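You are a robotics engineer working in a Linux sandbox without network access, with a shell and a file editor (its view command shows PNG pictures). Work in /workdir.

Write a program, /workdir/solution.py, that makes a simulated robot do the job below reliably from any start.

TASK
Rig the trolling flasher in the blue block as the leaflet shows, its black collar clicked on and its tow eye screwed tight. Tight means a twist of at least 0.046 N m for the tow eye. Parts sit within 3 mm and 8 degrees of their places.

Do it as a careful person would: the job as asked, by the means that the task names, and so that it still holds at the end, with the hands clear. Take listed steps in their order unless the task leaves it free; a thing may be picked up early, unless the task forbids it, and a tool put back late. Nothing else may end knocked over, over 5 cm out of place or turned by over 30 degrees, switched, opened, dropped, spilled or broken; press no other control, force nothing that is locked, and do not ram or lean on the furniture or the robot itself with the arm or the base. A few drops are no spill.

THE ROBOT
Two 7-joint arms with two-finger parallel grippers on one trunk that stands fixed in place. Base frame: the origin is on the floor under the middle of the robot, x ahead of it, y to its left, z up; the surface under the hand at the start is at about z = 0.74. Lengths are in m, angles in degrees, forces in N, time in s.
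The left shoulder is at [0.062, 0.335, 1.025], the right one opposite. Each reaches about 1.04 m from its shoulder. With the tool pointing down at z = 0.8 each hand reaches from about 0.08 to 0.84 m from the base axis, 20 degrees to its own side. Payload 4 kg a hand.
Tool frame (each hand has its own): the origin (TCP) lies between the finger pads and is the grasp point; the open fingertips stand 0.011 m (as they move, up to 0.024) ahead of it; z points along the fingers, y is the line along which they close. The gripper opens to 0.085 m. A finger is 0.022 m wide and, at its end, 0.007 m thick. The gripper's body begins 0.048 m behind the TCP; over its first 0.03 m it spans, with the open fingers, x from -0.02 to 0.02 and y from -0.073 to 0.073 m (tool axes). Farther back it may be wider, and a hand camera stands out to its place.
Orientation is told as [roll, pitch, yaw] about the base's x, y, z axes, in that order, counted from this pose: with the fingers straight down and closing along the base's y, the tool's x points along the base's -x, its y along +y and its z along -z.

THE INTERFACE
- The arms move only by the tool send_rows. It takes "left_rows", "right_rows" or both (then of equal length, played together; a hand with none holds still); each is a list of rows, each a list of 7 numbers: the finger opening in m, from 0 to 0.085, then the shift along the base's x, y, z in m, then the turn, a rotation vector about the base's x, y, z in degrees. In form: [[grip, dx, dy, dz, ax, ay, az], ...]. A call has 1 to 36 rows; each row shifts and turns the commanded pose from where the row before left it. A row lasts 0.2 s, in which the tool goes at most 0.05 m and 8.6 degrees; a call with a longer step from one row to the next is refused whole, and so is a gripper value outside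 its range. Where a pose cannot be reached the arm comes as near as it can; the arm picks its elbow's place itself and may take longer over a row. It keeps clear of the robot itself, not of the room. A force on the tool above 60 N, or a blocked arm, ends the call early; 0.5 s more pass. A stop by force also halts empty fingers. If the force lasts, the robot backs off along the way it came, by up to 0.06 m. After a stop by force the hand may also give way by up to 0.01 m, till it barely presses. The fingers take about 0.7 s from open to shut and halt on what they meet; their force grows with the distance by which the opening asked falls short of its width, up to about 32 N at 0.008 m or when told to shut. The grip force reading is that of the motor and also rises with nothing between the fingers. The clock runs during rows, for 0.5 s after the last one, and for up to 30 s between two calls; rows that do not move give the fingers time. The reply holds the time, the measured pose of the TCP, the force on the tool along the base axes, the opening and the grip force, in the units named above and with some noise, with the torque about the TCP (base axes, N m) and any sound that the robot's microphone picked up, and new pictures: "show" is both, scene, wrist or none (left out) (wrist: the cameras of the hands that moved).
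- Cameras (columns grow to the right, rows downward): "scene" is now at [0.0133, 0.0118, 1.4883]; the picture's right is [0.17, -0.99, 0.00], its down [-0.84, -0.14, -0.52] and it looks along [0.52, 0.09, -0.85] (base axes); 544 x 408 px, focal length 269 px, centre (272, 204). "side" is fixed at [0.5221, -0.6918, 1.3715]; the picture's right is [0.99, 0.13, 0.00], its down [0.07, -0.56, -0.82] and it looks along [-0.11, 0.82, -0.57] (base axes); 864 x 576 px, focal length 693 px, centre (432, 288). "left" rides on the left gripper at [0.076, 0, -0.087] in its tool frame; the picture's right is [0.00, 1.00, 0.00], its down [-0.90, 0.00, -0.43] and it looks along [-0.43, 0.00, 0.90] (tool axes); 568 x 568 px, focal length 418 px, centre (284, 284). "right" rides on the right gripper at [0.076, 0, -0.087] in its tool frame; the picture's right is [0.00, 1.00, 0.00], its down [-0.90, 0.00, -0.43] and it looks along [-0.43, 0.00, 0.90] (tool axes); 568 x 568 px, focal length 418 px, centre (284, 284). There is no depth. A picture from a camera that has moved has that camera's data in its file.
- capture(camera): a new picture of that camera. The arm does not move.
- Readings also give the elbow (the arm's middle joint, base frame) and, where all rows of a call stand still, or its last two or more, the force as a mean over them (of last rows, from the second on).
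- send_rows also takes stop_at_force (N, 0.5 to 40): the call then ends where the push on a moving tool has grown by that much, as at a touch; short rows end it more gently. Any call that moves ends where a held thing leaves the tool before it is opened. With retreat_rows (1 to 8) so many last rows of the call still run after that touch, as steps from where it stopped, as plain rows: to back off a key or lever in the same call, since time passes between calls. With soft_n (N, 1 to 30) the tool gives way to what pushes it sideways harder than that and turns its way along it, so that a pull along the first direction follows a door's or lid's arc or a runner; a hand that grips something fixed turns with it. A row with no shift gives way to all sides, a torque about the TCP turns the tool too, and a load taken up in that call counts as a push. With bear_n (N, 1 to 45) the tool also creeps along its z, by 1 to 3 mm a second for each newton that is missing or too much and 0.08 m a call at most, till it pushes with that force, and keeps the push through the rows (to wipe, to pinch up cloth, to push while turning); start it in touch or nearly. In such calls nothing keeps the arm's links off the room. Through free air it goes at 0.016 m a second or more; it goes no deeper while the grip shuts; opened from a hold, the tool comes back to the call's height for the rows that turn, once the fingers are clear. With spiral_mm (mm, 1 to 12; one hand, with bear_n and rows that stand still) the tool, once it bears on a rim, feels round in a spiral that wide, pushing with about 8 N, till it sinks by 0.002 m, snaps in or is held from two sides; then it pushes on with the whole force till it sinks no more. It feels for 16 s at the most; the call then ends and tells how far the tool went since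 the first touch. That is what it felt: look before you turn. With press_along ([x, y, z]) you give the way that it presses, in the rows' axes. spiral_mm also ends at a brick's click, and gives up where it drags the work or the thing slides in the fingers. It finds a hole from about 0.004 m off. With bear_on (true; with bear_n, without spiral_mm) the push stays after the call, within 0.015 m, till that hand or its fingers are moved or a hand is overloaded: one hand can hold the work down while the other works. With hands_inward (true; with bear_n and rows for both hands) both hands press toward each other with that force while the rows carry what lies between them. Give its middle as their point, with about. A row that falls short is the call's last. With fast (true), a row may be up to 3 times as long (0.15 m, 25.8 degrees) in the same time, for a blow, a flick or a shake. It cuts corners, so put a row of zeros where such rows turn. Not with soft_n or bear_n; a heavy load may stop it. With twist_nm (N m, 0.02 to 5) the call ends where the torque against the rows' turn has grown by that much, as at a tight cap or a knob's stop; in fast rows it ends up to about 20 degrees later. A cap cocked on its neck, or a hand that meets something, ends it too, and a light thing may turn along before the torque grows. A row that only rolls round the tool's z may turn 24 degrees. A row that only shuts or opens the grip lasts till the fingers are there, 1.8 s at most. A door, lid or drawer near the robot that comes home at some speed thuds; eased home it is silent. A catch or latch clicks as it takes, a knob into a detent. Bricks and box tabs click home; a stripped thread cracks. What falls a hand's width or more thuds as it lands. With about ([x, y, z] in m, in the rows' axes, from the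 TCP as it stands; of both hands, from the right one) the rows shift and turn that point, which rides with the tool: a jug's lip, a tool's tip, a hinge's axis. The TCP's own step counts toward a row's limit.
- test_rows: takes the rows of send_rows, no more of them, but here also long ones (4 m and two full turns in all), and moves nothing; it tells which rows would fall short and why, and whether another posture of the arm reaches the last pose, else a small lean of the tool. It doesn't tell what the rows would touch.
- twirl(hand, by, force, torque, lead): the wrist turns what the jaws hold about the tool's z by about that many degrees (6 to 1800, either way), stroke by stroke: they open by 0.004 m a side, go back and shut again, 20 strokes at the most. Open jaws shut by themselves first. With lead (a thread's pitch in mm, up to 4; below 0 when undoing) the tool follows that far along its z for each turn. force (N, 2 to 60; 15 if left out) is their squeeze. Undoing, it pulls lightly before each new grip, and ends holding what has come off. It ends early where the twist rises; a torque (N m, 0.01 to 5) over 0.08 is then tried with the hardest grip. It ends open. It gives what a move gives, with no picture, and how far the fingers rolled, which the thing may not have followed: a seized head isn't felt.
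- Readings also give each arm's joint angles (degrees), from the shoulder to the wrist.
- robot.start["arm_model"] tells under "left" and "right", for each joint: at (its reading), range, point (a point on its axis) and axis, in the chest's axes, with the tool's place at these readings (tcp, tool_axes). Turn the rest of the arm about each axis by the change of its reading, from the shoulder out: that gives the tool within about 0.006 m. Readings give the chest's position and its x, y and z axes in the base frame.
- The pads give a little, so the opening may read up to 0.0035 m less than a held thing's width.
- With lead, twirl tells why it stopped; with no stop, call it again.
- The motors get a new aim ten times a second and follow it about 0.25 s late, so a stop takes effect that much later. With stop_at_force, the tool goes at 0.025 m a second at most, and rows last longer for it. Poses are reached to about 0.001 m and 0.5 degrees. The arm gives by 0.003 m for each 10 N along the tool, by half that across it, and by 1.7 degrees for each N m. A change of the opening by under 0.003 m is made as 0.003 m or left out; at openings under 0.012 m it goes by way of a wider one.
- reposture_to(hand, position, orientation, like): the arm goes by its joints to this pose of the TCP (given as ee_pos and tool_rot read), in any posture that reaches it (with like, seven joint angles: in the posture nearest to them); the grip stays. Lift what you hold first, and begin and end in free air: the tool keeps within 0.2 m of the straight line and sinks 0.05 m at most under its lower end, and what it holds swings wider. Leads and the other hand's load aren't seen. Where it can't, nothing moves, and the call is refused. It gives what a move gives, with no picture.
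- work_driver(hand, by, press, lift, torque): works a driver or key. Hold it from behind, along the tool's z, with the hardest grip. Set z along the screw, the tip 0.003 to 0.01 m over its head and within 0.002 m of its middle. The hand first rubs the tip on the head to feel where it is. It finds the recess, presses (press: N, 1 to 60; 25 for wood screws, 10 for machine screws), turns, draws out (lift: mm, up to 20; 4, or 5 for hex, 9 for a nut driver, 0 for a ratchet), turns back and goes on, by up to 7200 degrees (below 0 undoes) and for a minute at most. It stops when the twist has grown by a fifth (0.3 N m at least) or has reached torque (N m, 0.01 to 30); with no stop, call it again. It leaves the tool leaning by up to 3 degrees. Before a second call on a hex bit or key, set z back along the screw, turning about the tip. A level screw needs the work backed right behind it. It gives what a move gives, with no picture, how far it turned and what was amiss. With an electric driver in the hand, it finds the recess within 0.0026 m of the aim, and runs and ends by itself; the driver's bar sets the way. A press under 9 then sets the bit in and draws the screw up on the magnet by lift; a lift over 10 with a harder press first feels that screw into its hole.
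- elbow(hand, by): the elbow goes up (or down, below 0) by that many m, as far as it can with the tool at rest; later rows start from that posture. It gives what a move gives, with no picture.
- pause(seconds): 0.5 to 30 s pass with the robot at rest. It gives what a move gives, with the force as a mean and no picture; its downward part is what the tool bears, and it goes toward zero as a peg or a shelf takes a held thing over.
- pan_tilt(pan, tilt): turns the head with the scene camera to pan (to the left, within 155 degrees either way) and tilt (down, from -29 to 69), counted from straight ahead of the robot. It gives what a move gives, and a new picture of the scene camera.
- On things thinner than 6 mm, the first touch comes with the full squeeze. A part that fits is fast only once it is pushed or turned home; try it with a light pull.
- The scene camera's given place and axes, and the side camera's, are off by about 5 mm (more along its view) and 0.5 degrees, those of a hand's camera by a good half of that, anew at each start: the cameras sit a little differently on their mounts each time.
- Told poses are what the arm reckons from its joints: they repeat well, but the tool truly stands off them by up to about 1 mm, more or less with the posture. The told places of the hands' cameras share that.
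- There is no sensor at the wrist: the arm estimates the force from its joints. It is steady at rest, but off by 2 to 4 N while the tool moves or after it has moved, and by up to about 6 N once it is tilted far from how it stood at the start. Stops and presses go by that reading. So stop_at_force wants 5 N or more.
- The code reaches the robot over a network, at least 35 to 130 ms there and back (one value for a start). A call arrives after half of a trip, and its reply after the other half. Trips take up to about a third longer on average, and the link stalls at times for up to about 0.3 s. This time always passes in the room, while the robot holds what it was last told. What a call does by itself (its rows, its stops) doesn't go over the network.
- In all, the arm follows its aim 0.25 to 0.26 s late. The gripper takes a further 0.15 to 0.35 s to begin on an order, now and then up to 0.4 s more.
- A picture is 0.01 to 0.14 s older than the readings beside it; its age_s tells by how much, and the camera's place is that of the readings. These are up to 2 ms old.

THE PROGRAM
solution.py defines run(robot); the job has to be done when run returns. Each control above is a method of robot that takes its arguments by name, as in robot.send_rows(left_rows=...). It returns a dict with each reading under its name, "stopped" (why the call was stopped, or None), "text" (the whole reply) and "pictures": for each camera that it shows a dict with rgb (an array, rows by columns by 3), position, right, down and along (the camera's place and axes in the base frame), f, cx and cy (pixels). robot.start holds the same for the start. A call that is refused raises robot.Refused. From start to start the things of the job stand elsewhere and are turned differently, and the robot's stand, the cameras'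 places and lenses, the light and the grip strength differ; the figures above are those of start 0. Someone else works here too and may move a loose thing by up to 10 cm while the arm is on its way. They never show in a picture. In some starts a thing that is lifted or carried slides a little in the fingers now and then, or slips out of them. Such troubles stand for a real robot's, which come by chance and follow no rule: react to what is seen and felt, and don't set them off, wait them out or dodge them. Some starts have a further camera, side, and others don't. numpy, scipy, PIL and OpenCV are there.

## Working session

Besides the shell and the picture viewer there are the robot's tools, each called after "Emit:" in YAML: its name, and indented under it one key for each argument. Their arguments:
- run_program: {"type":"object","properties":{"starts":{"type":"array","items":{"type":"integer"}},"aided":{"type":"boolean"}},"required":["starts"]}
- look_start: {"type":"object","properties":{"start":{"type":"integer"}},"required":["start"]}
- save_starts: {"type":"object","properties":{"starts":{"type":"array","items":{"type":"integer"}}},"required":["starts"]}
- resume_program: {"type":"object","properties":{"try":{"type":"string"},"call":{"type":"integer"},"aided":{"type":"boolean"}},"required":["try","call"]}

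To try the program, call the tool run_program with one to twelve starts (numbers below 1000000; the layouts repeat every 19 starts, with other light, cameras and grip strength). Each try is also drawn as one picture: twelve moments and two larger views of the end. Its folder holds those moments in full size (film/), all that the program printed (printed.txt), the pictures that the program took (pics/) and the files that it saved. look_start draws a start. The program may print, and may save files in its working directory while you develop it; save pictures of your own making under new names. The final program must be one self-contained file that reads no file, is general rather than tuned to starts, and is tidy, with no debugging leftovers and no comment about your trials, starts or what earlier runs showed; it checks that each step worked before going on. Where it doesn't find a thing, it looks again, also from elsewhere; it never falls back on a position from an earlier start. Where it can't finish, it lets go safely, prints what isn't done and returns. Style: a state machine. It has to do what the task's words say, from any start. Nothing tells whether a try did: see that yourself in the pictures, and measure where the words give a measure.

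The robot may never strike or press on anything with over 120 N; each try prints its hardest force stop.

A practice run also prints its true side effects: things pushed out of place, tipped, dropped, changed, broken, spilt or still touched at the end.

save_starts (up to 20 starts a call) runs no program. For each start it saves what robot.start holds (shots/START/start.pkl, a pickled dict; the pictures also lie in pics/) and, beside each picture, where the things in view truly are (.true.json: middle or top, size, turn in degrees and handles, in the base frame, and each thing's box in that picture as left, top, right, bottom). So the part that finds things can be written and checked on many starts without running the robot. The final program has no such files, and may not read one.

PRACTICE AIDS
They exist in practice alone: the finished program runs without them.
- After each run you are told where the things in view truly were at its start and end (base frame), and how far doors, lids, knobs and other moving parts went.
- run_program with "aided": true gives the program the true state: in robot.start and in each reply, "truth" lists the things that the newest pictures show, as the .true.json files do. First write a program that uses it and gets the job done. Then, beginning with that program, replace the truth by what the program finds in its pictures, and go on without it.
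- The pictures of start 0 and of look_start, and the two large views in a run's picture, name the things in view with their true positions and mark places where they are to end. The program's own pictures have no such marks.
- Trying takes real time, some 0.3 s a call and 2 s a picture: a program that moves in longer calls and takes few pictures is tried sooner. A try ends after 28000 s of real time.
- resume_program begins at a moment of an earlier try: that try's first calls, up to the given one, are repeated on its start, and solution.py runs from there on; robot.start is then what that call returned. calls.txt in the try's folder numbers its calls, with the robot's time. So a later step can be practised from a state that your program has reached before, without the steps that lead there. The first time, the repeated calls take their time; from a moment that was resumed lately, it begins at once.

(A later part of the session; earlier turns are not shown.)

```bash
cd /workdir && cat src/e2_survey.py src/e_motion.py src/f_grasp.py
```

```text
# ---------------------------------------------------------------- finding things

def tints(rgb):
    """Log ratios of red to green and of green to blue, and log brightness."""
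    r, g, b = np.moveaxis(np.log(np.asarray(rgb, np.float32) + 6), -1, 0)
    return np.stack([r - g, g - b, (r + g + b) / 3], -1)


def fixed_view(picture):
    return View(picture, Pose(picture["position"], np.array([picture[axis] for axis in ("right", "down", "along")]).T))


def find_board(view):
    """Roughly where the board lies: the patch of its size that is warmest against what is round it."""
    cell = 0.005
    x, y = np.mgrid[0:1.1:cell, -0.9:0.9:cell]
    uv = view.project(np.dstack([x, y, np.full_like(x, BOARD_Z)]))
    tint = tints(sample(view.rgb, uv))
    warmth = tint[..., 0] + tint[..., 1]
    seen = view.contains(uv)
    warmth = np.clip(warmth - np.median(warmth[seen]), -0.25, 0.35) * seen
    size = tuple(np.round(BOARD.corners.max(0)[1::-1] * 2 / cell).astype(int))
    wider = (size[0] + 12, size[1] + 12)
    best = (-np.inf, None)
    for yaw in range(-20, 21, 2):
        to_grid = cv2.getRotationMatrix2D((x.shape[1] / 2, x.shape[0] / 2), yaw, 1)
        turned = cv2.warpAffine(warmth, to_grid, x.shape[::-1], flags=cv2.WARP_INVERSE_MAP)
        merit = 2 * cv2.boxFilter(turned, -1, size, normalize=False) - cv2.boxFilter(turned, -1, wider, normalize=False)
        row, column = np.unravel_index(merit.argmax(), merit.shape)
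        if merit.max() > best[0]:
            column, row = to_grid @ [column, row, 1]
            best = merit.max(), Pose([x[0, 0] + row * cell, y[0, 0] + column * cell, BOARD_Z], spin(yaw))
    return best[1]


HUES = {"wood": (0.0, 0.0, 0.035, 0.04), "brown": (0.15, 0.05, 0.07, 0.08), "table": (-0.32, -0.18, 0.04, 0.04),
        "grey": (-0.12, -0.22, 0.055, 0.07), "blue": (-0.29, -0.43, 0.045, 0.05), "orange": (0.53, 0.3, 0.11, 0.25),
        "red": (1.0, -0.08, 0.25, 0.12), "green": (-0.62, 0.6, 0.17, 0.22), "brass": (0.03, 0.55, 0.09, 0.22)}


def colour_maps(view, board):
    """How likely each pixel has each colour. Hues are means and spreads of the tints, counted from the board's."""
    tint = tints(cv2.GaussianBlur(view.rgb, (0, 0), 0.6))
    on_board = (BOARD.draw(view, board) > 0) & (view.covered == 0)
    a, b, light = np.moveaxis(tint - np.median(tint[on_board] if on_board.any() else tint[0], axis=0), -1, 0)
    odds = {name: (1 + (((a - a0) / da) ** 2 + ((b - b0) / db) ** 2) / 8) ** -5 / np.sqrt(da * db)
            for name, (a0, b0, da, db) in HUES.items()}
    total = sum(odds.values())
    maps = {name: (each / total).astype(np.float32) for name, each in odds.items()}
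    blurred_rim = cv2.morphologyEx(BOARD.draw(view, board), cv2.MORPH_GRADIENT, np.ones((3, 3))) > 0
    maps["grey"][blurred_rim] *= 0.5
    maps["white"] = maps["grey"] * np.clip((light + 0.7) / 0.3, 0, 1)
    maps["black"] = maps["grey"] * np.clip((-0.3 - light) / 0.3, 0, 1)
    maps["paper"] = (1 - maps["table"]) * (view.hit(np.dstack(np.meshgrid(*map(np.arange, view.size))), BOARD_Z)[..., 0] > board.p[0] + 0.155)
    maps["foreign"] = 1 - maps["wood"] - maps["brown"] - maps["table"]
    return maps


def some(points, count):
    return points[np.random.default_rng(0).permutation(len(points))[:count]]


def probes(shape, R):
    """Points of a shape that has these axes, and points just outside its plan; from the floor under its middle."""
    pose = shape.resting(R, np.zeros(3), 0.0)
    face = shape.showing(R)
    cloud = pose(face.cloud)
    size = int(shape.radius / MM) + 8
    plan = np.zeros((2 * size, 2 * size), np.uint8)
    for piece in face.pieces:
        piece.draw(plan, lambda points: ((pose @ piece.place)(points)[:, 1::-1] / MM + size).astype(np.float32))
    gap = cv2.distanceTransform(1 - plan, cv2.DIST_L2, 5)
    around = (np.argwhere(abs(gap - 3) < 0.5) - size) * MM
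    around = some(around, 80)
    nearest = norm(around[:, None] - cloud[:, :2]).argmin(1)
    depth = cv2.distanceTransform(plan, cv2.DIST_L2, 5)
    depth = depth[tuple(np.round(cloud[:, :2] / MM + size).astype(int).T)]
    return some(cloud[depth >= min(2, depth.max() / 2)], 80), np.c_[around, cloud[nearest, 2]], cloud


class Search:
    """Looks for things in some pictures, over a patch of the bench that is cut into cells."""

    LAYER, LAYERS = 4 * MM, 27

    def __init__(self, bench, views, middle, half, cell):
        self.bench, self.views, self.cell = bench, [copy.copy(view) for view in views], cell
        self.maps = [colour_maps(view, bench.board) for view in views]
        for view in self.views:
            view.bench = bench
        self.corner, self.counts = middle[:2] - half, (2 * np.broadcast_to(half, 2) / cell).astype(int)
        self.spots = np.c_[self.corner + cell * np.argwhere(np.ones(self.counts)), np.zeros(self.counts.prod())]
        self.floor = np.where(bench.inset(self.spots) > 2 * MM, BOARD_Z, TABLE_Z).reshape(self.counts)

    def explain(self, *bodies):
        """Takes the pixels of known things out of the search."""
        for view, body in itertools.product(self.views, bodies):
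            if view.camera.local(body.pose(body.shape.corners))[:, 2].min() > 0.01:
                view.covered = view.covered | cv2.dilate(body.shape.draw(view, body.pose), np.ones((5, 5), np.uint8))

    def explain_room(self):
        """Takes wide grey or blue areas beside the board out of the search."""
        for view, maps in zip(self.views, self.maps):
            size = int(0.032 * view.f / (view.camera.p[2] - TABLE_Z)) | 1
            beside = (maps["grey"] + maps["blue"] > 0.5) & (BOARD.draw(view, self.bench.board) == 0)
            wide = cv2.blur(beside.astype(np.float32), (size, size)) > 0.9
            view.covered = view.covered | cv2.dilate(wide.astype(np.uint8), np.ones((size + 4, size + 4), np.uint8))

    def volume(self, colour):
        """For each cell at each height, how much the pictures agree that it has a colour."""
        sums = np.zeros((self.LAYERS, *self.counts, 2), np.float32)
        for view, maps in zip(self.views, self.maps):
            seen = np.dstack([maps[colour], np.ones_like(maps[colour])]) * (view.covered == 0)[..., None]
            lens = np.array([[view.f, 0, view.centre[0]], [0, view.f, view.centre[1]], [0, 0, 1]]) @ view.camera.R.T
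            beside = seen * (1 - BOARD.draw(view, self.bench.board))[..., None]
            for k, z in enumerate(TABLE_Z + self.LAYER * np.arange(self.LAYERS)):
                origin = at_height(self.corner, z) - view.camera.p
                sums[k] += cv2.warpPerspective(seen if z > BOARD_Z - 3 * MM else beside, lens @ np.c_[[0, self.cell, 0], [self.cell, 0, 0], origin],
                                               self.counts[::-1].tolist(), flags=cv2.WARP_INVERSE_MAP | cv2.INTER_LINEAR)
        return sums[..., 0] / (sums[..., 1] + 0.15)

    def cells(self, spots, points):
        index = np.round((spots[:, None, :2] + points[:, :2] - self.corner) / self.cell).astype(int)
        return np.clip(index[..., 0], 0, self.counts[0] - 1), np.clip(index[..., 1], 0, self.counts[1] - 1)

    def read(self, volume, spots, heights, points):
        layer = np.round((heights[:, None] + points[:, 2] - TABLE_Z) / self.LAYER).astype(int)
        return volume[(np.clip(layer, 0, self.LAYERS - 1), *self.cells(spots, points))]

    def best_place(self, kind, R, downhill, spots, inside, outside):
        """Where a part with these axes agrees best with the colours: the merit and the pose."""
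        inner, around, cloud = probes(kind.shape, R)
        low = np.r_[some(cloud[cloud[:, 2] < BOARD_Z - TABLE_Z], 150), np.zeros((1, 3))]
        floor = (self.bench.floor(spots) if downhill is None else np.full(len(spots), TABLE_Z)) + kind.perch
        rough = self.read(inside, spots, floor, inner[:12]).mean(1) - self.read(outside, spots, floor, around[::8]).mean(1)
        spots = spots[np.argsort(-rough)[:400]]
        for step in kind.shape.radius * np.array([1 / 8, 1 / 16, 1 / 32, 0, 0]):
            floor = (self.floor[self.cells(spots, low)] - low[:, 2]).max(1)
            steady = abs(floor - (self.bench.floor(spots) if downhill is None else TABLE_Z)) < 4 * MM
            floor += kind.perch
            merit = self.read(inside, spots, floor, inner).mean(1) * (1 - self.read(outside, spots, floor, around).mean(1))
            best = (merit * steady).argmax()
            found = merit[best] * steady[best], kind.shape.resting(R, spots[best], floor[best])
            spots = spots[best] + np.mgrid[-3:4, -3:4, 0:1].reshape(3, -1).T * max(step, self.cell / 2)
        return found

    def guesses(self, kind):
        """For each way that a part may lie: the merit of its best place, the pose there and the odds of that way."""
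        radius, inside, outside = kind.shape.radius, self.volume(kind.colour), self.volume("foreign") ** 2
        layers = int((kind.shape.height + kind.perch) / self.LAYER) + 7
        near = cv2.dilate(inside[:layers].max(0), np.ones((int(radius / self.cell) | 1,) * 2)) > 0.5
        spots, found = self.spots[near.ravel()], []
        if kind.perch:
            spots = spots[self.bench.inset(spots) > 0.02]
        for R, odds, downhill in postures_of(kind, self.bench.board):
            places = spots
            if downhill is not None:
                places = spots[(self.bench.inset(spots + downhill * radius) < 0) & (self.bench.inset(spots - downhill * radius) > 0)]
            if len(places):
                found.append((*self.best_place(kind, R, downhill, places, inside, outside), odds))
        return sorted(found, key=lambda guess: -guess[0] * guess[2])

    def find(self, kind):
        """The most likely part of a kind, and how well it fits the pictures."""
        guesses, best = self.guesses(kind), (None, 0.0)
        upright = [guess for guess in guesses[4:] if guess[2] == 1][:1]
        reaches = (4, 3, 2, 2) if self.cell > 1.5 * MM else (8, 5, 3, 2, 2)
        for merit, pose, odds in guesses[:4] + upright:
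            if merit > 0.6 * guesses[0][0]:
                tilt = [0.5, 0.5, 5] if odds == 1 else 6
                if kind.shape is SHAFT:
                    pose = best_move(SHAFT, pose, self.views, shifts(pose.axis * 0.025, np.cross(UP, pose.axis) * 0.002))
                pose, share = fit(kind.shape.showing(pose.R), pose, self.views, [0.002, 0.002, 0.001], tilt, reaches)
                if DBG: print('     ',round(merit,2),round(share,2),odds,pose(kind.shape.middle),round(lean(pose.axis)))
                if odds * np.sqrt(merit * share) > best[1]:
                    best = Thing(kind, pose), odds * np.sqrt(merit * share)
        return best


DBG=0
def postures_of(kind, board):
    """The ways a part may lie: its axes, how likely that is, and the way it leans off the board's edge if it does."""
    shape = kind.shape
    if shape is SHAFT:
        return [(spin(board.yaw + yaw) @ turn([0, np.pi / 2, 0]), 1, None) for yaw in range(0, 360, 90)]
    yaws = {STAR: range(0, 90, 6), CARRIER: range(0, 90, 9), EYE: range(0, 180, 45), BLOCK: (0, 90), LEAF: (0, 90),
            LEAFLET: range(-30, 31, 2)}.get(shape, (0,))
    upright = [spin(board.yaw + yaw) for yaw in yaws]
    ways = [(R, 1, None) for R in upright]
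    if shape not in (STAR, BLOCK, LEAF, LEAFLET):
        rolls = {EYE: {90: 0.99, 45: 0.9, 135: 0.9, 0: 0.9}, CARRIER: {45: 0.9}}.get(shape, {0: 0.9})
        for yaw, roll in itertools.product(range(0, 180 if kind.reversible else 360, 15), rolls):
            ways.append((spin(yaw) @ turn([0, np.radians(kind.lying), 0]) @ spin(roll), rolls[roll], None))
    if shape in (CARRIER, HOOD, COLLAR):
        for side, angle, R in itertools.product(range(0, 360, 90), (15, 25, 35), upright):
            downhill = heading(board.yaw + side)
            ways.append((turn(np.cross(UP, downhill) * np.radians(angle)) @ R, 0.95, downhill))
    return ways


# ---------------------------------------------------------------- moving about

PARKED = np.array([0.0, 0, 0, 52, 0, 95, 0])


def joint_line(a, b, step):
    return np.linspace(a, b, int(abs(b - a).max() / step) + 2)[1:]


class Mover:
    """Takes the hands from place to place, clear of the things on the bench and of the walls round it.

    Long ways are made by the joints, short ones by rows.
    """

    def __init__(self, robot):
        self.robot = robot
        self.arms = [Arm(robot, "right"), Arm(robot, "left")]
        self.bench = None

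    def hull(self, arm):
        """Boxes round a hand and what it holds."""
        boxes = hand_boxes(arm.opening if arm.load else max(arm.grip, arm.opening))
        if arm.load and arm.load.shape is SHAFT:
            line = arm.held(UP * np.linspace(0, SHAFT.height, 24)[:, None])
            return np.concatenate([boxes, np.stack([line - 6 * MM, line + 6 * MM], 1)])
        if arm.load:
            corners = arm.held(arm.load.shape.corners)
            return np.concatenate([boxes, [[corners.min(0), corners.max(0)]]])
        return boxes

    def roomy(self, arm, track):
        """Whether the forearm and hand keep off the walls, the robot and what stands tall, along a joint path."""
        if track is None:
            return False
        cloud = self.bench.cloud(arm.load)
        tall = cloud[cloud[:, 2] > 0.92][::3]
        posts = np.array([[0, 0], *[each.chain.shoulder[:2] for each in self.arms]])
        here = arm.chain.forward(arm.joints)[1][3:, :2].max(0)
        walls = np.maximum(self.bench.board.p[:2] + WALLS, here + 0.02)
        for q in track[::-2]:
            tool, points, _ = arm.chain.forward(q)
            forearm, fist = np.linspace(points[3], points[5], 6), np.linspace(points[5], tool.p, 5)
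            limb = np.concatenate([forearm, fist])
            if np.any(limb[:, :2] > walls) or points[3, 2] < arm.chain.shoulder[2] + 0.07:
                return False
            if norm(limb[:, :2]).min() < 0.16 or norm(fist[:, None, :2] - posts).min() < 0.15:
                return False
            if len(tall) and norm(forearm[:, None] - tall).min() < 0.075:
                return False
        return True

    def postures(self, arm, poses):
        """Postures at the first of some poses, from which the arm can go through the others."""
        path = spread(poses)
        return (q for q in arm.chain.postures(poses[0]) if self.roomy(arm, arm.chain.follow(q, path)))

    def reaches(self, arm, *poses):
        return next(self.postures(arm, poses), None) is not None

    def clear(self, arm, poses, margin):
        boxes, cloud = self.hull(arm), self.bench.cloud(arm.load)
        return all(min(self.bench.room(pose, boxes, cloud), self.bench.headroom(pose, boxes)) > margin for pose in poses)

    def free_above(self, arm, pose):
        """The lowest pose over a given one that has free air all round, as far as the arm reaches."""
        for _ in range(30):
            higher = pose.shifted(UP * 0.01)
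            if self.clear(arm, [pose], 0.028) or norm(arm.chain.wrist(higher)) > 0.722:
                break
            pose = higher
        return pose

    def passable(self, arm, stops):
        """Whether the arm can go by its joints from stop to stop."""
        if any(q is None for q in stops):
            return False
        track = np.concatenate([joint_line(a, b, 2.5) for a, b in zip(stops, stops[1:])])
        if not self.roomy(arm, track) or not all(arm.chain.within(q) for q in stops[1:]):
            return False
        tools = [arm.chain.forward(q)[0] for q in track]
        ends = np.array([arm.chain.forward(stops[0])[0].p, tools[-1].p])
        return all(self.clear(arm, [tool], min(0.025, norm(ends - tool.p).min() / 4)) for tool in tools[::-1])

    def joint_route(self, arm, goal):
        """The stops of the lowest way by the joints that touches nothing, or None."""
        start = arm.joints
        routes = [[start, goal]]
        for height in (0.9, 0.98, 1.05, 1.11, 1.17):
            a, b = arm.chain.lifted(start, height), arm.chain.lifted(goal, height)
            routes += [[start, a, goal], [start, b, goal], [start, a, b, goal]]
        routes += [[start, a, PARKED, b, goal], [start, PARKED, goal]]
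        return next((stops for stops in routes if self.passable(arm, stops)), None)

    def ride(self, arm, stops, goal):
        """Goes along a route in hops that keep the tool near a straight line."""
        hops = [q for a, b in zip(stops, stops[1:]) if abs(b - a).max() > 1 for q in arm.chain.hops(a, b)]
        poses = [arm.chain.forward(q)[0] for q in hops[:-1]] + [goal]
        for pose, q in zip(poses, hops):
            if not arm.reposture(pose, q):
                half = (arm.joints + q) / 2
                if not (arm.reposture(arm.chain.forward(half)[0], half) and arm.reposture(pose, q)):
                    return False
        return True

    def glance(self, arm, *steps):
        """A picture from the first of some nearby places that the hand can get to, else from where it is."""
        for step in steps:
            path = spread([arm.aim, arm.aim.shifted(step)])
            if norm(arm.chain.wrist(path[-1])) < 0.722 and self.roomy(arm, arm.chain.follow(arm.joints, path)):
                if self.clear(arm, path[-1:], 0.004):
                    return arm.look(path[-1], step=0.015)
        return arm.look()

    def look_down(self, arm, eye, target):
        """A picture taken from eye, or from a little farther out, toward a target; None if the arm can't get there."""
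        arm.grip = OPEN
        for ahead, az in itertools.product((0, 0.04, 0.08), (0, 40, -40)):
            place = eye + [ahead, 0, 0]
            along = unit(target - place)
            right = unit(np.cross(along, heading(az)))
            with contextlib.suppress(Trouble):
                self.travel(arm, Pose(place, np.c_[right, np.cross(along, right), along]) @ arm.mount.inverse())
                return arm.look()
        return None

    def sweep(self, turn_number):
        """Pictures from above along the whole board, each half by the hand on its side; each turn from other places."""
        board, views = self.bench.board, []
        for k, y in enumerate(np.linspace(0.41, -0.41, 7 + turn_number % 3)):
            eye = board([(0.08, -0.05)[(k + turn_number) % 2], y, 0.4])
            views.append(self.look_down(self.arms[int(y > 0.01)], eye, board([-0.03 * (turn_number % 2), 0.8 * y, 0])))
        return [view for view in views if view]

    def leave(self, arm):
        """Rises into free air."""
        risen = self.free_above(arm, arm.aim)
        if risen is not arm.aim:
            arm.move(risen, step=0.02)

    def travel(self, arm, goal, then=()):
        """Brings a hand to a goal, in a posture from which it can go on through the poses of then."""
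        for other in self.arms:
            if other is not arm:
                self.park(other)
        if norm(goal.p - arm.aim.p) < 0.2 and norm(rotvec(goal.R @ arm.aim.R.T)) < 0.6:
            if self.clear(arm, spread([arm.aim, goal])[1:], 0.005):
                if self.roomy(arm, arm.chain.follow(arm.joints, spread([arm.aim, goal, *then]))) and arm.move(goal):
                    return
        self.leave(arm)
        entry = self.free_above(arm, goal)
        for q in self.postures(arm, [entry, goal, *then]):
            stops = self.joint_route(arm, q)
            if stops and self.ride(arm, stops, entry) and (entry is goal or arm.move(goal, step=0.02)):
                return
        raise Trouble("the %s arm finds no way" % arm.name)

    def park(self, arm):
        """Folds an arm up out of the way."""
        if abs(arm.joints - PARKED)[[1, 3, 5]].max() < 8 and norm(arm.pose.p - arm.chain.forward(PARKED)[0].p) < 0.03:
            return
        self.leave(arm)
        stops = self.joint_route(arm, PARKED)
        if not (stops and self.ride(arm, stops, arm.chain.forward(PARKED)[0])):
            raise Trouble("the %s arm cannot make way" % arm.name)


# ---------------------------------------------------------------- ways to take a part

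TILTS = np.arange(-38, 63, 4.0)  # at which the hand can work close over the board


def spread_for(width):
    """The opening with which the fingers go round a part."""
    return min(OPEN, width + 0.012)


def landing(kind, held, width):
    """How best to let a held part go over a level floor: its cost, the tool's pose and whether the part will stand."""
    leans = np.array([lean(hand(0, tilt) @ held.axis) for tilt in TILTS])
    stands = leans.min() < kind.rock
    misses = leans if stands else abs(leans - kind.lying)
    corners, options = box_corners(hand_boxes(spread_for(width))), []
    for tilt, miss in zip(TILTS, misses):
        if miss < (kind.rock if stands else misses.min() + 10):
            pose = kind.shape.resting(hand(0, tilt) @ held.R, np.zeros(3), 0.0) @ held.inverse()
            drop = max(0.0, -pose(corners)[:, 2].min())
            options.append((drop / MM + 4 * (miss / kind.rock) ** 2, pose.shifted(UP * (drop + 0.3 * MM)), stands))
    return min(options, key=lambda option: option[0])


class Grasp:
    """A way to take a thing: the hand's axes and a spot in the thing's frame, and the point between the pads for it.

    With a final one the thing can go straight to its place; else it is set down first.
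    """

    def __init__(self, pose, axes, spot, pinch, width, cost=0.0, final=True):
        self.pose, self.spot, self.width, self.cost, self.final = pose, spot, width, cost, final
        self.tool, self.pinch = pinching(spot, axes, pinch), pinch


def standing_grasps(part):
    """Ways to take a part that stands."""
    kind, spot = part.kind, UP * part.kind.hold
    for angle in kind.spins:
        axes = hand(angle, kind.tilt)
        tilt = hand_angles(part.pose.R @ axes)[1] if kind.shape is SHAFT else kind.tilt
        yield Grasp(part.pose, axes, spot, pinch_point(kind.width, kind.dip, tilt), kind.width)
        for tilt, x in ((0, 0), (0, 7), (0, -7), (25, -6)) if kind.shape not in (SHAFT, LEAF, STAR) else ():
            pinch = pinch_point(kind.width, kind.dip, tilt, x * MM)
            yield Grasp(part.pose, hand(angle, tilt), spot, pinch, kind.width, 14 + abs(x) / 7, False)


def lying_grasps(part, floor):
    """Ways to take a part that has fallen over, across its axis or by its ends."""
    kind = part.kind
    for pose in part.ends():
        toward = azimuth(pose.axis)
        ways = [(az, UP * kind.hold, kind.width) for az in toward + np.arange(0, 360, 180 if lean(pose.axis) < 160 else 30)]
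        if kind.reversible:
            ways.append((toward + 90, kind.shape.middle, kind.shape.height))
        for az, spot, width in ways:
            dip = min(pose(spot)[2] - floor - 0.7 * MM, 10 * MM)
            for tilt in (58, 52, 40, 28, 16, 8, 0, -8, -16, -24, -31, -38):
                for x in (-7, -3.5, 0, 3.5, 7):
                    pinch = pinch_point(width, dip, tilt, x * MM)
                    cover = fingertip(width) - pinch[2]
                    if cover < 2.5 * MM:
                        continue
                    grasp = Grasp(pose, pose.R.T @ hand(az, tilt), spot, pinch, width, max(0, 4 * MM - cover) / MM + abs(x) / 14)
                    held = grasp.tool.inverse()
                    on_shaft = upright_tilt(held.axis)
                    threads = kind.shape in (BEAD, KEEL, TUBE, CONE) and (50 < on_shaft < 67 or -39 < on_shaft < -30)
                    if threads and abs(held.axis[1]) < 0.1:
                        grasp.cost += 2 * (on_shaft < 0)
                    else:
                        cost, _, stands = landing(kind, held, width)
                        grasp.cost, grasp.final = grasp.cost + cost + (6 if stands else 20), False
                    yield grasp
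```

```bash
cd /workdir && sed -n 1,330p src/g_job.py
```

```text
# ---------------------------------------------------------------- the job

ORDER = ["shaft", "keel weight", "green bead", "star bush", "disc star", "collar", "red bead", "leaf carrier", "core tube",
         "leaf", "leaf", "leaf", "leaf", "leaf hood", "red bead", "nose cone", "green bead", "tow eye"]
TAB_DEPTH = 18.5 * MM
LEAF_SEAT = np.array([22, 0, 3]) * MM
FOUND = 0.45  # the least fit that counts as having found a thing
TRIES = 7  # for each step
TIGHT = 0.07  # N m; 0.046 are asked for
PITCH = 0.7  # mm


class Rigger(Mover):
    """The job as a state machine: each state does one thing, checks it, and returns the next state."""

    def __init__(self, robot):
        super().__init__(robot)
        self.part = self.grasp = self.arm = self.source = None
        self.block = self.shaft = self.side = None
        self.sweeps = self.troubles = self.handlings = 0

    def run(self):
        state = self.get_bearings
        while state:
            try:
                state = state()
            except (Trouble, self.robot.Refused) as trouble:
                print("Step %d: %s." % (len(self.rig) + 1, trouble))
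                self.troubles += 1
                state = self.recover if self.troubles < TRIES else self.finish
            checkpoint(self, state)

    @property
    def rig(self):
        return self.bench.rig if self.bench else []

    def rigged(self, shape):
        return [thing for thing in self.rig if thing.shape is shape]

    # ------------------------------------------------------------ looking round

    def get_bearings(self):
        """Finds the hands' cameras and the board. Till it is surveyed, all that is low over the board counts as taken."""
        pictures = self.robot.start["pictures"]
        self.bench = Bench(find_board(fixed_view(pictures["scene"])))
        self.bench.fixtures = [Body(BOARD, self.bench.board.shifted(UP * 0.18))]
        for arm in self.arms:
            arm.mount, share = find_mount(pictures[arm.name])
            log(arm, "mount %.2f" % share)
        return self.survey

    def survey(self):
        """Finds all the parts that are not yet on the rig; if one is missing, with a second set of pictures."""
        if self.arm and self.arm.load:
            return self.place()
        views = []
        for _ in range(2):
            views += self.sweep(self.sweeps)
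            self.sweeps += 1
            if views and self.find_things(views):
                break
        return self.next_part

    def find_things(self, views):
        """Puts what the pictures show on the bench, and tells whether that is all."""
        first = self.block is None
        bench = self.bench
        if first:
            board = best_move(BOARD, bench.board, views, shifts(*LEVEL * 0.03))
            bench = Bench(fit(BOARD, board, views, [0.01, 0.01, 0.0001], [0.01, 0.01, 2])[0])
        search = Search(bench, views, bench.board([0.06, 0, 0]), np.array([0.3, 0.56]), 2 * MM)
        search.explain(*bench.fixtures, *bench.rig)
        needed, bench.loose, complete = ORDER[len(bench.rig):] + ["leaflet", "block"] * first, [], True
        for kind in KINDS.values():
            for _ in range(needed.count(kind.name)):
                thing, quality = search.find(kind)
                note("survey", thing, None, quality, views if kind.shape is EYE else [])
                if quality < FOUND * (0.7 if kind.shape is LEAFLET else 1):
                    complete = False
                    continue
                (bench.loose if kind.name in ORDER else bench.fixtures).append(thing)
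                search.explain(thing)
                if first and kind.shape in STANDS:
                    bench.fixtures.append(Body(STANDS[kind.shape], thing.pose))
                    search.explain(bench.fixtures[-1])
            if kind.shape is LEAFLET:
                search.explain_room()
        blocks = [body for body in bench.fixtures if body.shape is BLOCK]
        if blocks and (complete or self.sweeps > 1):
            self.bench, self.block = bench, blocks[0]
        return complete

    def find_again(self, thing, views):
        """A closer measure of a thing that should be in these pictures; None if it is not."""
        kind, prior = thing.kind, thing.pose
        if kind.perch:
            rough = best_move(kind.shape, prior, views, shifts(*LEVEL * 0.006))
            pose, quality = fit(kind.shape, rough, views, [0.003, 0.003, 0.001], [1, 1, 4], pivot=UP * kind.hold)
            found = Thing(kind, pose)
        else:
            search = Search(self.bench, views, thing.middle, kind.shape.radius + 0.02, MM)
            search.explain(*self.bench.bodies(thing))
            found, quality = search.find(kind)
        note("located", found, prior, quality, views)
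        return found if quality > FOUND * (0.7 if kind.perch else 1) else None

    # ------------------------------------------------------------ choosing and taking

    def next_part(self):
        if len(self.rig) == len(ORDER):
            return self.finish
        name = ORDER[len(self.rig)]
        loose = [thing for thing in self.bench.loose if thing.kind.name == name]
        if not loose:
            raise Trouble("the %s is not to be seen" % name)
        loose.sort(key=lambda thing: (not thing.stands, -self.bench.floor(thing.middle), thing.middle[1]))
        self.part = loose[self.troubles // 3 % len(loose)]
        return self.approach

    def strain(self, arm, pose):
        """How awkward a pose is for an arm."""
        wrist = arm.chain.wrist(pose)
        az, tilt = hand_angles(pose.R)
        askew = abs(wrap(az - azimuth(wrist)))
        straight = max(0, 30 - askew) / 10 * (tilt > 40)
        return (max(0, askew - 70) / (20 if tilt > 25 else 50) + straight + max(0, norm(wrist) - 0.63) / 0.02
                + max(0, 0.36 - norm(wrist)) / 0.02 + max(0, 0.2 - (wrist + arm.chain.shoulder)[0]) / 0.03)

    def effort(self, arm, pose):
        """The strain of a pose, and the bother of turning the hand to it or of changing hands."""
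        return self.strain(arm, pose) + (angle_between(pose.R, arm.aim.R) / 90 if arm is self.arm else 3)

    def choose_grasp(self, over_part=False):
        """The arm and the grasp for the part; with the hand already over it, rather one that is at hand."""
        part, bench = self.part, self.bench
        cloud, options = np.concatenate([bench.cloud(part), bench.rim_near(part)]), []
        for grasp in standing_grasps(part) if part.stands else lying_grasps(part, bench.floor(part.middle)):
            pose, boxes = grasp.pose @ grasp.tool, hand_boxes(spread_for(grasp.width))
            if bench.headroom(pose, boxes) < -0.5 * MM:
                continue
            gap = min(bench.room(pose.shifted(part.way_off * z), boxes, cloud) for z in (0, 0.012, 0.025, 0.045, 0.07))
            if gap > 1.0 * MM:
                cost = grasp.cost + max(0, 0.012 - gap) / 0.002 + max(0, 0.004 - gap) / 0.0005
                options += [(cost + self.effort(arm, pose) - 3 * (over_part and self.at_hand(arm, pose)), arm, grasp)
                            for arm in self.arms]
        for _, arm, grasp in sorted(options, key=lambda option: option[0]):
            pose = grasp.pose @ grasp.tool
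            if self.reaches(arm, pose.shifted(part.way_off * 0.08), pose) and (not grasp.final or self.can_rig(arm)):
                return arm, grasp
        raise Trouble("there is no way to take the %s" % part.kind.name)

    def at_hand(self, arm, pose):
        return arm is self.arm and angle_between(pose.R, arm.aim.R) < 20

    def can_rig(self, arm):
        """The tow eye and the leaves need an arm that reaches the shaft from straight above."""
        if self.part.shape not in (EYE, LEAF):
            return True
        return norm(arm.chain.wrist(Pose(self.shaft.pose(UP * (SHAFT.height + 0.04)), hand(0, 0)))) < 0.715

    def approach(self):
        """Goes over the part and measures it closely; if that calls for another grasp, goes there anew."""
        part = self.part
        self.handlings += 1
        if self.handlings % 6 == 0:
            raise Trouble("the %s does not come to lie as it should" % part.kind.name)
        self.arm, grasp = arm, _ = self.choose_grasp()
        pose = grasp.pose @ grasp.tool
        arm.grip = OPEN
        above = max(0.02, part.cloud[:, 2].max() - grasp.pose(grasp.spot)[2] + 0.012)
        for rise in above + np.arange(0, 0.12, 0.015):
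            looks = [pose.shifted(UP * (rise + z) + side * pose.R[:, 1]) for z, side in ((0.03, 0.028), (0.01, -0.02))]
            if self.clear(arm, [*looks, pose.shifted(UP * (rise + 0.01))], 0.005):
                break
        self.travel(arm, looks[0], [looks[1], pose])
        found = self.find_again(part, [arm.look(), arm.look(looks[1])])
        if not found:
            raise Trouble("the %s is not where it was" % part.kind.name)
        moved, part.pose = norm(found.middle - part.middle), found.pose
        arm, self.grasp = self.choose_grasp(over_part=True)
        return self.take if moved < 0.012 and self.at_hand(arm, self.grasp.pose @ self.grasp.tool) else self.approach

    def take(self):
        arm, part, grasp = self.arm, self.part, self.grasp
        part.pose = grasp.pose
        pose, up = part.pose @ grasp.tool, part.way_off
        arm.grip = spread_for(grasp.width)
        arm.move(pose.shifted(up * (arm.aim.p[2] - pose.p[2])), rest=2)
        arm.settle(pose.shifted(up * 0.016), grasp.pinch, rise=6 * MM)
        if not arm.slide(up * ((pose.p - arm.pose.p) @ up), step=0.003, stop_at_force=10) and arm.pose.p[2] > pose.p[2] + 2.5 * MM:
            raise Trouble("the fingers met something beside the %s" % part.kind.name)
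        arm.set_grip(0.0, rest=3)
        log(arm, "shut", pose)
        if not max(-0.004, -grasp.width / 2) < arm.opening - grasp.width < 0.003:
            arm.set_grip(spread_for(max(arm.opening, grasp.width)), rest=3)
            raise Trouble("the %s is not between the fingers" % part.kind.name)
        held = arm.pose.inverse() @ part.pose
        arm.load, arm.held, arm.width = part, held.shifted([0, -held(grasp.spot)[1], 0]), arm.opening
        self.source = arm.aim
        self.check_hold([arm.look(arm.aim.shifted(up * 0.01), arm.aim.shifted(up * 0.045), step=0.012)])
        return self.place() if grasp.final else self.set_down

    def place(self):
        """The state that puts the held part in its place."""
        return {SHAFT: self.stand_shaft, LEAF: self.slot_leaf, EYE: self.start_eye}.get(self.part.shape, self.thread)

    def check_hold(self, views):
        """Measures how the part sits between the fingers, where it may have slid."""
        arm, shape, spot = self.arm, self.part.shape, self.grasp.spot
        views, prior = [view.in_hand() for view in views], arm.held
        if shape in (SHAFT, LEAF):
            note("held", Thing(self.part.kind, arm.held), prior, 0, views)
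            return
        arm.held, share = fit(shape, prior, views, [0.001, 0.0003, 0.001], [1, 3, 1], reaches=(5, 3, 2, 2), pivot=spot)
        across = np.cross([0, 1, 0], unit(prior(spot) - arm.mount.p))
        slid = best_move(shape, prior, views, np.array([[*across * 0.005, 0, 0, 0], [0, 0, 0, 0, 0.35, 0]]), spot)
        slid, slid_share = fit(shape, slid, views, [0.002, 0.0003, 0.002], [1, 5, 1], reaches=(5, 3, 2, 2), pivot=spot)
        note("slid", Thing(self.part.kind, slid), prior, slid_share, [])
        if slid_share > share + 0.08:
            arm.held, share = slid, slid_share
        note("held", Thing(self.part.kind, arm.held), prior, share, views)

    def let_go(self, pose):
        """Opens the fingers on the part where it now stands."""
        arm = self.arm
        arm.load, self.part.pose = None, pose
        arm.set_grip(spread_for(arm.width), rest=3)

    def free_spots(self):
        """Bare places on the board, with the distance to the nearest thing."""
        grid = np.mgrid[-1:1.01:0.1, -1:1.01:0.05].reshape(2, -1).T * (self.bench.half - 0.035)
        spots, cloud = self.bench.board(np.c_[grid, np.zeros(len(grid))]), self.bench.cloud(self.part)
        gaps = np.array([norm(cloud[:, :2] - spot[:2]).min() for spot in spots]) - self.part.shape.radius
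        return [(spot, gap) for spot, gap in zip(spots, gaps) if gap > 0.02]

    def set_down(self):
        """Puts a part on a bare spot: upright if the hand can turn it so, else on its side."""
        arm, part = self.arm, self.part
        boxes, cloud = hand_boxes(spread_for(arm.width)), self.bench.cloud(part)
        _, over_origin, stands = landing(part.kind, arm.held, arm.width)
        options = []
        for spot, gap in self.free_spots():
            for az in azimuth(spot - arm.chain.shoulder) + np.array([0, 50, -50]):
                pose = Pose(at_height(spot, BOARD_Z), spin(az)) @ over_origin
                cost = self.effort(arm, pose) + max(0, 0.06 - gap) / 0.008 + abs(spot[1] - self.bench.board.p[1]) / 0.15
                options.append((cost + max(0, 0.06 - self.bench.inset(spot)) / 0.02, pose))
        for _, pose in sorted(options, key=lambda option: option[0])[:200]:
            if min(self.bench.room(pose.shifted(UP * z), boxes, cloud) for z in (0, 0.03, 0.06)) > 0.012:
                if self.reaches(arm, pose.shifted(UP * 0.08), pose):
                    break
        else:
            raise Trouble("there is no room to set the %s down" % part.kind.name)
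        self.travel(arm, pose.shifted(UP * 0.03), [pose])
        arm.move(pose.shifted(UP * 0.008), step=0.01)
        self.lower(0.012, step=0.001, force=6)
        log(arm, "set down", pose)
        landed = arm.pose @ arm.held
        axes = swing(landed.axis, UP) @ landed.R if stands else landed.R
        self.let_go(part.shape.resting(axes, landed(part.shape.middle), BOARD_Z))
        arm.slide(UP * (part.shape.height + 0.02), step=0.012)
        return self.approach

    def put_back(self):
        """Returns a flat part or the shaft to its stand."""
        arm = self.arm
        self.travel(arm, self.source.shifted(UP * 0.04), [self.source])
        arm.settle(self.source.shifted(UP * 0.02))
        arm.slide(-UP * 0.02, step=0.002, stop_at_force=6)
        self.let_go(arm.pose @ arm.held)
        return self.survey

    def lower(self, distance, down=-UP, step=0.0015, force=7):
        """Lowers the held part till it meets something, and tells where its foot is then."""
        self.arm.slide(down * distance, step=step, stop_at_force=force)
        return self.arm.pose(self.arm.held.p)

    def count_in(self):
        """Takes the part as done."""
        self.bench.loose.remove(self.part)
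        self.rig.append(self.part)
        self.troubles = self.handlings = 0
        return self.next_part

    # ------------------------------------------------------------ the shaft

    def stand_shaft(self):
        arm, block = self.arm, self.block
        mouth = block.pose @ Pose(UP * BLOCK.height)
        options = [mouth @ Pose(R=spin(angle)) @ arm.held.inverse() for angle in (0, 180)]
        goal = min(options, key=lambda pose: self.strain(arm, pose) + 99 * (not self.reaches(arm, pose.shifted(UP * 0.04), pose)))
        self.travel(arm, goal.shifted(UP * 0.025), [goal.shifted(-UP * TAB_DEPTH)])
        view = arm.look(goal.shifted(UP * 0.012), step=0.01)
        prior = block.pose
        rough = best_move(BLOCK, prior, [view], shifts(*LEVEL * 0.004))
        block.pose, share = fit(BLOCK, rough, [view], [0.003, 0.003, 0.0005], [0.1, 0.1, 2])
        note("block", block, prior, share, [view])
        goal = block.pose @ prior.inverse() @ goal
        for along, across in ((0, 0), (1.3, 0), (-1.3, 0), (0, 1), (0, -1), (2.6, 0), (-2.6, 0)):
            arm.settle(goal.shifted(block.pose.R @ [along * MM, across * MM, 0.004]), arm.held.p)
            foot = self.lower(TAB_DEPTH + 0.008, force=8)
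            log(arm, "in", goal)
            if foot[2] < mouth.p[2] - TAB_DEPTH + 0.004:
                self.let_go(Pose(block.pose(UP * (BLOCK.height - TAB_DEPTH)), block.pose.R))
                self.shaft = self.part
                return self.draw_back
            arm.slide(UP * (mouth.p[2] + 0.006 - foot[2]), step=0.005)
        raise Trouble("the shaft does not go into the block")

    def measure_shaft(self, views):
        """Measures the shaft's lean from the sides of its bare upper stretch."""
        height, last = self.stack_height(), self.rig[-1]
        pieces = [Rod(max(height / MM + 1, 150), SHAFT.height / MM - 0.5)]
        if SHAFT.height - height < 0.04:
            pieces += last.shape.raised(height - last.shape.height)
        bare = Shape(*pieces)
        upright = Pose(self.shaft.pose.p, self.block.pose.R)
        pivot = UP * TAB_DEPTH / 2
        rough = best_move(bare, upright, views, np.c_[np.zeros((2, 3)), LEVEL * np.radians(2.6)], pivot)
        pose, share = fit(bare, rough, views, 0.0001, [1.5, 1.5, 0.01], reaches=(2, 2), pivot=pivot)
        note("shaft", Thing(Kind("rod", bare, "", 0, 223, 0), pose), upright, share, views)
        if share < 0.3:
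            raise Trouble("the shaft's tip is not to be seen")
        self.shaft.pose = Pose(upright.p, pose.R)

    def stack_height(self):
        """How far up the shaft the parts on it reach."""
        return 25 * MM + sum(thing.kind.rise for thing in self.rig[1:])
```

```bash
cd /workdir && sed -n 330,620p src/g_job.py
```

```text
    def on_shaft(self, height, az):
        """The tool pose that has the held part's foot at a height on the shaft, with the camera side toward az."""
        held, shaft = self.arm.held, self.shaft.pose
        axis = -UP if self.part.shape is EYE else held.axis
        R = hand(az, upright_tilt(axis))
        return pinching(shaft(UP * height), swing(R @ axis, shaft.axis) @ R, held.p)

    def lower_on_shaft(self, height, **options):
        """Lowers the held part along the shaft toward a height, and tells how far above that it has stopped."""
        shaft, arm = self.shaft.pose, self.arm
        foot = self.lower(shaft.local(arm.pose(arm.held.p))[2] - height, -shaft.axis, **options)
        log(arm, "lowered to %.1f: %.1f short" % (height / MM, (shaft.local(foot)[2] - height) / MM))
        return shaft.local(foot)[2] - height

    # ------------------------------------------------------------ parts that go on the shaft

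    def looks_at_tip(self, az):
        """Two poses from which the camera sees the shaft's tip beside the held part."""
        over = self.on_shaft(SHAFT.height + 0.014, az)
        back = -np.sign(hand_angles(over.R)[1] - 5) * heading(az)
        reach = max(0.045, norm(self.part.shape.corners[:, :2]).max() + 0.02)
        if back @ heading(az) > 0:
            reach = 0.015
        return [over.shifted(reach * back + way * heading(az + 90)) for way in (0.045, -0.045)]

    def can_thread(self):
        """Whether the hand clears the shaft and the parts on it, as the part now sits in the fingers."""
        tilt = upright_tilt(self.arm.held.axis)
        return 44 < tilt < 70 or -42 < tilt < -26

    def choose_side(self, seat):
        """From where the hand comes to the shaft; after a trouble, from another side."""
        arm = self.arm
        cloud, boxes = self.bench.cloud(self.part, *self.rig), hand_boxes(spread_for(arm.width))
        sides = np.arange(-180, 180, 10.0)
        if self.part.shape in (STAR, CARRIER):
            twist = (self.on_shaft(seat, 0) @ arm.held).yaw
            sides = self.block.pose.yaw - twist + np.arange(0, 360, 90)
        options = []
        for az in sides:
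            low, looks = self.on_shaft(seat, az), self.looks_at_tip(az)
            away = low.shifted(self.way_out(low) + UP * 0.02)
            gap = min(self.bench.room(pose, boxes, cloud) for pose in (low, away))
            if gap > 3 * MM:
                cost = self.effort(arm, low) + max(self.strain(arm, pose) for pose in looks) + max(0, 0.02 - gap) / 0.003
                cost += 5 * (self.troubles > 0 and self.side is not None and abs(wrap(az - self.side)) < 25)
                options.append((cost, az, (looks[0].shifted(UP * 0.02), *looks, self.on_shaft(SHAFT.height, az), low, away)))
        for _, az, poses in sorted(options, key=lambda option: option[0]):
            if self.reaches(arm, *poses):
                return az, poses[1:]
        raise Trouble("there is no way to the shaft")

    def way_out(self, pose):
        """The level step that takes open fingers off the shaft."""
        return -0.06 * unit(pose.axis * [1, 1, 0])

    def thread(self):
        """Puts the held part over the shaft's tip."""
        arm, shape = self.arm, self.part.shape
        top, seat = SHAFT.height, self.stack_height() - self.part.kind.sink
        if not self.can_thread():
            return self.lay_aside()
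        self.side, poses = self.choose_side(seat)
        self.travel(arm, poses[0], poses[1:])
        views = [arm.look(), arm.look(poses[1])]
        self.measure_shaft(views)
        self.check_hold(views)
        if not self.can_thread():
            return self.lay_aside()
        arm.move(self.on_shaft(top + 0.014, self.side), step=0.02)
        arm.settle(self.on_shaft(top + 0.004, self.side), arm.held.p)
        log(arm, "settled", self.on_shaft(top + 0.004, self.side))
        arm.heard = ""
        entry = min(0.014, top - seat - 0.002)
        if self.lower_on_shaft(top - entry, force=8) > max(entry - 0.005, 0.002):
            raise Trouble("the %s does not go over the shaft" % self.part.kind.name)
        note("entered", Thing(self.part.kind, arm.pose @ arm.held), None, 0, [arm.look()])
        return self.seat

    def seat(self):
        """Lowers the part onto the one below and lets go. If it slips, it slides there by itself."""
        arm, part = self.arm, self.part
        seat = self.stack_height() - part.kind.sink
        try:
            self.descend(seat)
        except Trouble:
            if arm.load:
                raise
        self.let_go(Pose(self.shaft.pose(UP * seat), (arm.pose @ arm.held).R))
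        return self.press_collar if part.shape is COLLAR else self.draw_back

    def descend(self, seat):
        """The star and the collar have to find the bush's boss on their way down, the hood the tips of the leaves."""
        arm, shape = self.arm, self.part.shape
        wide_bore = shape in (STAR, COLLAR)
        if SHAFT.height - seat > 0.035:
            self.lower_on_shaft(seat + 0.018, step=0.005, force=10)
        for offset in np.r_[np.zeros((1, 3)), circle(4) * 1.2 * MM]:
            if wide_bore:
                arm.settle(self.on_shaft(seat + 0.013, self.side).shifted(offset), arm.held.p)
            else:
                arm.slide(offset)
            if self.lower_on_shaft(seat - 0.005, step=0.0012, force=6) - 0.005 < (0.0045 if shape is COLLAR else 0.003):
                return
            arm.slide(UP * 0.008 - offset * (not wide_bore), step=0.004)
        raise Trouble("the %s does not go down to its place" % self.part.kind.name)

    def press_collar(self):
        """Presses the collar down with the fingertips, one on each side of the bush's boss, till it clicks."""
        arm, collar = self.arm, self.part
        gap, tilt = 0.017, THREAD_TILT
        corner = np.array([-PAD_HALF, 0, fingertip(gap)])
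        top = collar.pose(UP * COLLAR.height)
        push = unit(0.3 * heading(self.side) - UP)
        arm.slide(UP * 0.018, step=0.008)
        arm.grip = gap
        for depth in (0.008, 0.011, 0.013):
            if "snap" in arm.heard or "click" in arm.heard:
                break
            pose = pinching(top - 1.0 * MM * heading(self.side), hand(self.side, tilt), corner)
            arm.move(pose.shifted(UP * 0.02), step=0.01)
            arm.settle(pose.shifted(UP * 0.012), corner, rise=6 * MM)
            arm.slide(-UP * 0.015, step=0.0012, stop_at_force=8)
            log(arm, "touch", pose)
            note("touch", collar, None, 0, [arm.look()])
            for _ in range(round(depth / 0.002)):
                if "snap" not in arm.heard and "click" not in arm.heard and not arm.slide(push * 0.002, step=0.001):
                    break
                log(arm, "press", pose)
            arm.move(pose.shifted(UP * 0.012), step=0.005)
        if "snap" not in arm.heard and "click" not in arm.heard:
            print("The collar was pressed home, but no click was heard.")
        return self.draw_back

    def draw_back(self):
        """Takes the fingers off the shaft and looks whether the part is in its place."""
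        arm, part = self.arm, self.part
        lifted = arm.aim.shifted(UP * 0.015)
        arm.move(lifted, step=0.008)
        arm.grip = max(arm.grip, 0.04)
        view = arm.look(lifted.shifted(self.way_out(lifted) + UP * 0.01), step=0.02)
        found, share = fit(part.shape, part.pose, [view], [0.0005, 0.0005, 0.002], [1, 1, 4])
        note("rigged", Thing(part.kind, found), part.pose, share, [view])
        return self.count_in()

    # ------------------------------------------------------------ the leaves

    def leaf_seat(self, slot, turned=0.0):
        return self.rigged(CARRIER)[0].pose @ Pose(R=spin(90 * slot + turned)) @ Pose(LEAF_SEAT)

    def place_rotor(self, pose):
        self.rigged(CARRIER)[0].pose = pose
        for leaf in self.rigged(LEAF):
            leaf.pose = self.leaf_seat(leaf.slot)

    def measure_rotor(self, views):
        carrier = self.rigged(CARRIER)[0]
        pivot = UP * 0.021
        turned = best_move(CARRIER, carrier.pose, views, np.array([[0, 0, 0, 0, 0, 0.7], [0, 0, 0.001, 0, 0, 0]]), pivot)
        fits = [fit(CARRIER, pose, views, [0.002, 0.002, 0.0005], [1, 1, 5], pivot=pivot) for pose in (carrier.pose, turned)]
        pose, share = max(fits, key=lambda each: each[1])
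        note("rotor", Thing(carrier.kind, pose), carrier.pose, share, views)
        self.place_rotor(pose)

    def over_slot(self, slot, turned=0.0):
        """The tool poses in which the held leaf is brought to a slot, the last with the leaf in its seat."""
        seat = self.leaf_seat(slot, turned)
        goal = seat @ self.arm.held.inverse()
        return [goal.shifted(UP * 0.03 + seat.R @ [0.015, 0.02, 0]), goal.shifted(UP * 0.028), goal]

    def slot_leaf(self):
        arm, part = self.arm, self.part
        empty = set(range(4)) - {leaf.slot for leaf in self.rigged(LEAF)}
        within_reach = [slot for slot in empty if self.reaches(arm, *self.over_slot(slot))]
        if not within_reach:
            raise Trouble("no slot for the leaf is within reach")
        slot = min(within_reach, key=lambda slot: self.strain(arm, self.over_slot(slot)[1]))
        poses = self.over_slot(slot)
        self.travel(arm, poses[0], poses[1:])
        self.measure_rotor([arm.look(), arm.look(poses[1])])
        goal, seat = self.over_slot(slot)[-1], self.leaf_seat(slot)
        arm.settle(goal.shifted(seat.axis * 0.022), arm.held.p, rise=6 * MM)
        note("over", Thing(part.kind, arm.pose @ arm.held), None, 0, [arm.look()])
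        foot = self.lower(0.026, -seat.axis, step=0.0012, force=6)
        log(arm, "in", goal)
        if foot[2] > seat.p[2] + 0.005:
            raise Trouble("the leaf does not go into its slot")
        part.slot = slot
        self.turn_rotor(empty - {slot})
        self.let_go(self.leaf_seat(slot))
        arm.slide(UP * 0.025, step=0.008)
        view = self.glance(arm, part.pose.R @ [0.012, 0.03, 0], part.pose.R @ [0.012, -0.03, 0])
        found, share = fit(LEAF, part.pose, [view], 0.001, 3)
        note("rigged", Thing(part.kind, found), part.pose, share, [view])
        return self.count_in()

    def turn_rotor(self, empty):
        """Turns the carrier by the leaf in the fingers: to bring an empty slot near, at last to square it with the block."""
        arm, carrier = self.arm, self.rigged(CARRIER)[0]
        askew = wrap(carrier.pose.yaw - self.block.pose.yaw, 90)
        options = []
        for angle in np.arange(-90, 91, 15 if empty else 90) - askew:
            strain = min([self.strain(arm, self.over_slot(slot, angle)[1]) for slot in empty], default=0)
            options.append((max(0, strain - 1.5) + abs(angle) / 90, angle))
        start = carrier.pose.inverse() @ arm.aim.shifted(UP * 1.5 * MM)
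        for _, angle in sorted(options):
            arc = [carrier.pose @ Pose(R=spin(each)) @ start for each in np.linspace(0, angle, int(abs(angle) / 4) + 2)]
            if self.roomy(arm, arm.chain.follow(arm.joints, arc + spread([arc[-1], arc[-1].shifted(UP * 0.04)]))):
                if abs(angle) > 2:
                    arm.move(*arc, rest=1)
                    log(arm, "turned %.0f" % angle)
                    self.place_rotor(carrier.pose @ Pose(R=spin(angle)))
                return

    # ------------------------------------------------------------ the tow eye

    def start_eye(self):
        """Sets the tow eye on the shaft's tip."""
        arm, top = self.arm, SHAFT.height
        az = azimuth(self.shaft.pose.p - arm.chain.shoulder)
        over = self.on_shaft(top + 0.015, az)
        looks = [over.shifted(-0.01 * heading(az) + way * heading(az + 90)) for way in (0.04, -0.04)]
        self.travel(arm, looks[0], [looks[1], self.on_shaft(top - 0.012, az)])
        views = [arm.look(), arm.look(looks[1])]
        self.measure_shaft(views)
        self.check_hold(views)
        arm.move(self.on_shaft(top + 0.014, az), step=0.02)
        arm.settle(self.on_shaft(top + 0.004, az), arm.held.p)
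        short = self.lower_on_shaft(top - 0.008, step=0.001, force=6)
        note("ontip", Thing(self.part.kind, arm.pose @ arm.held), None, 0, [arm.look()])
        if not 0.002 < short < 0.0095:
            raise Trouble("the tow eye does not sit on the shaft's tip")
        return self.tighten

    def twirl(self, by):
        """Screws the tow eye on, and tells whether it has come tight."""
        arm = self.arm
        arm.read(self.robot.twirl(hand=arm.name, by=by, force=25, torque=TIGHT, lead=PITCH))
        arm.aim, arm.grip = arm.pose, arm.opening
        log(arm, "twirl")
        return "torque asked for" in (arm.reply["stopped"] or "")

    def tighten(self):
        arm, start = self.arm, self.arm.pose.p[2]
        arm.load = None
        tight = any(self.twirl(900) for _ in range(6)) and self.twirl(90)
        self.part.pose = Pose(self.shaft.pose(UP * self.stack_height()), self.shaft.pose.R)
        arm.set_grip(0.04, rest=3)
        arm.slide(UP * 0.04, step=0.01)
        note("tight", self.part, None, start - arm.pose.p[2] + 0.04, [self.glance(arm, [0, 0.03, 0])])
        if not tight:
            raise Trouble("the tow eye does not come tight")
        return self.count_in()

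    # ------------------------------------------------------------ troubles and the end

    def lay_aside(self):
        return self.put_back if self.part.kind.perch else self.set_down

    def recover(self):
        """Gets clear. A part still in the fingers is tried again, at times with a new grip; else the bench is surveyed."""
        arm = self.arm
        if arm:
            if not arm.load:
                arm.set_grip(max(arm.grip, spread_for(arm.width)), rest=3)
            self.leave(arm)
        if arm and arm.load:
            return self.place() if self.troubles % 3 and self.grasp.final else self.lay_aside()
        return self.survey

    def finish(self):
        """Puts down what is held, takes the hands away and tells what is left undone."""
        if self.arm and self.arm.load:
            with contextlib.suppress(Trouble, self.robot.Refused):
                self.leave(self.arm)
                self.lay_aside()()
        for arm in self.arms:
            with contextlib.suppress(Trouble, self.robot.Refused):
                self.park(arm)
        left = ORDER[len(self.rig):]
        print("Not done: %s." % ", ".join(left) if left else "The flasher is rigged.")


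def run(robot):
    Rigger(robot).run()
```

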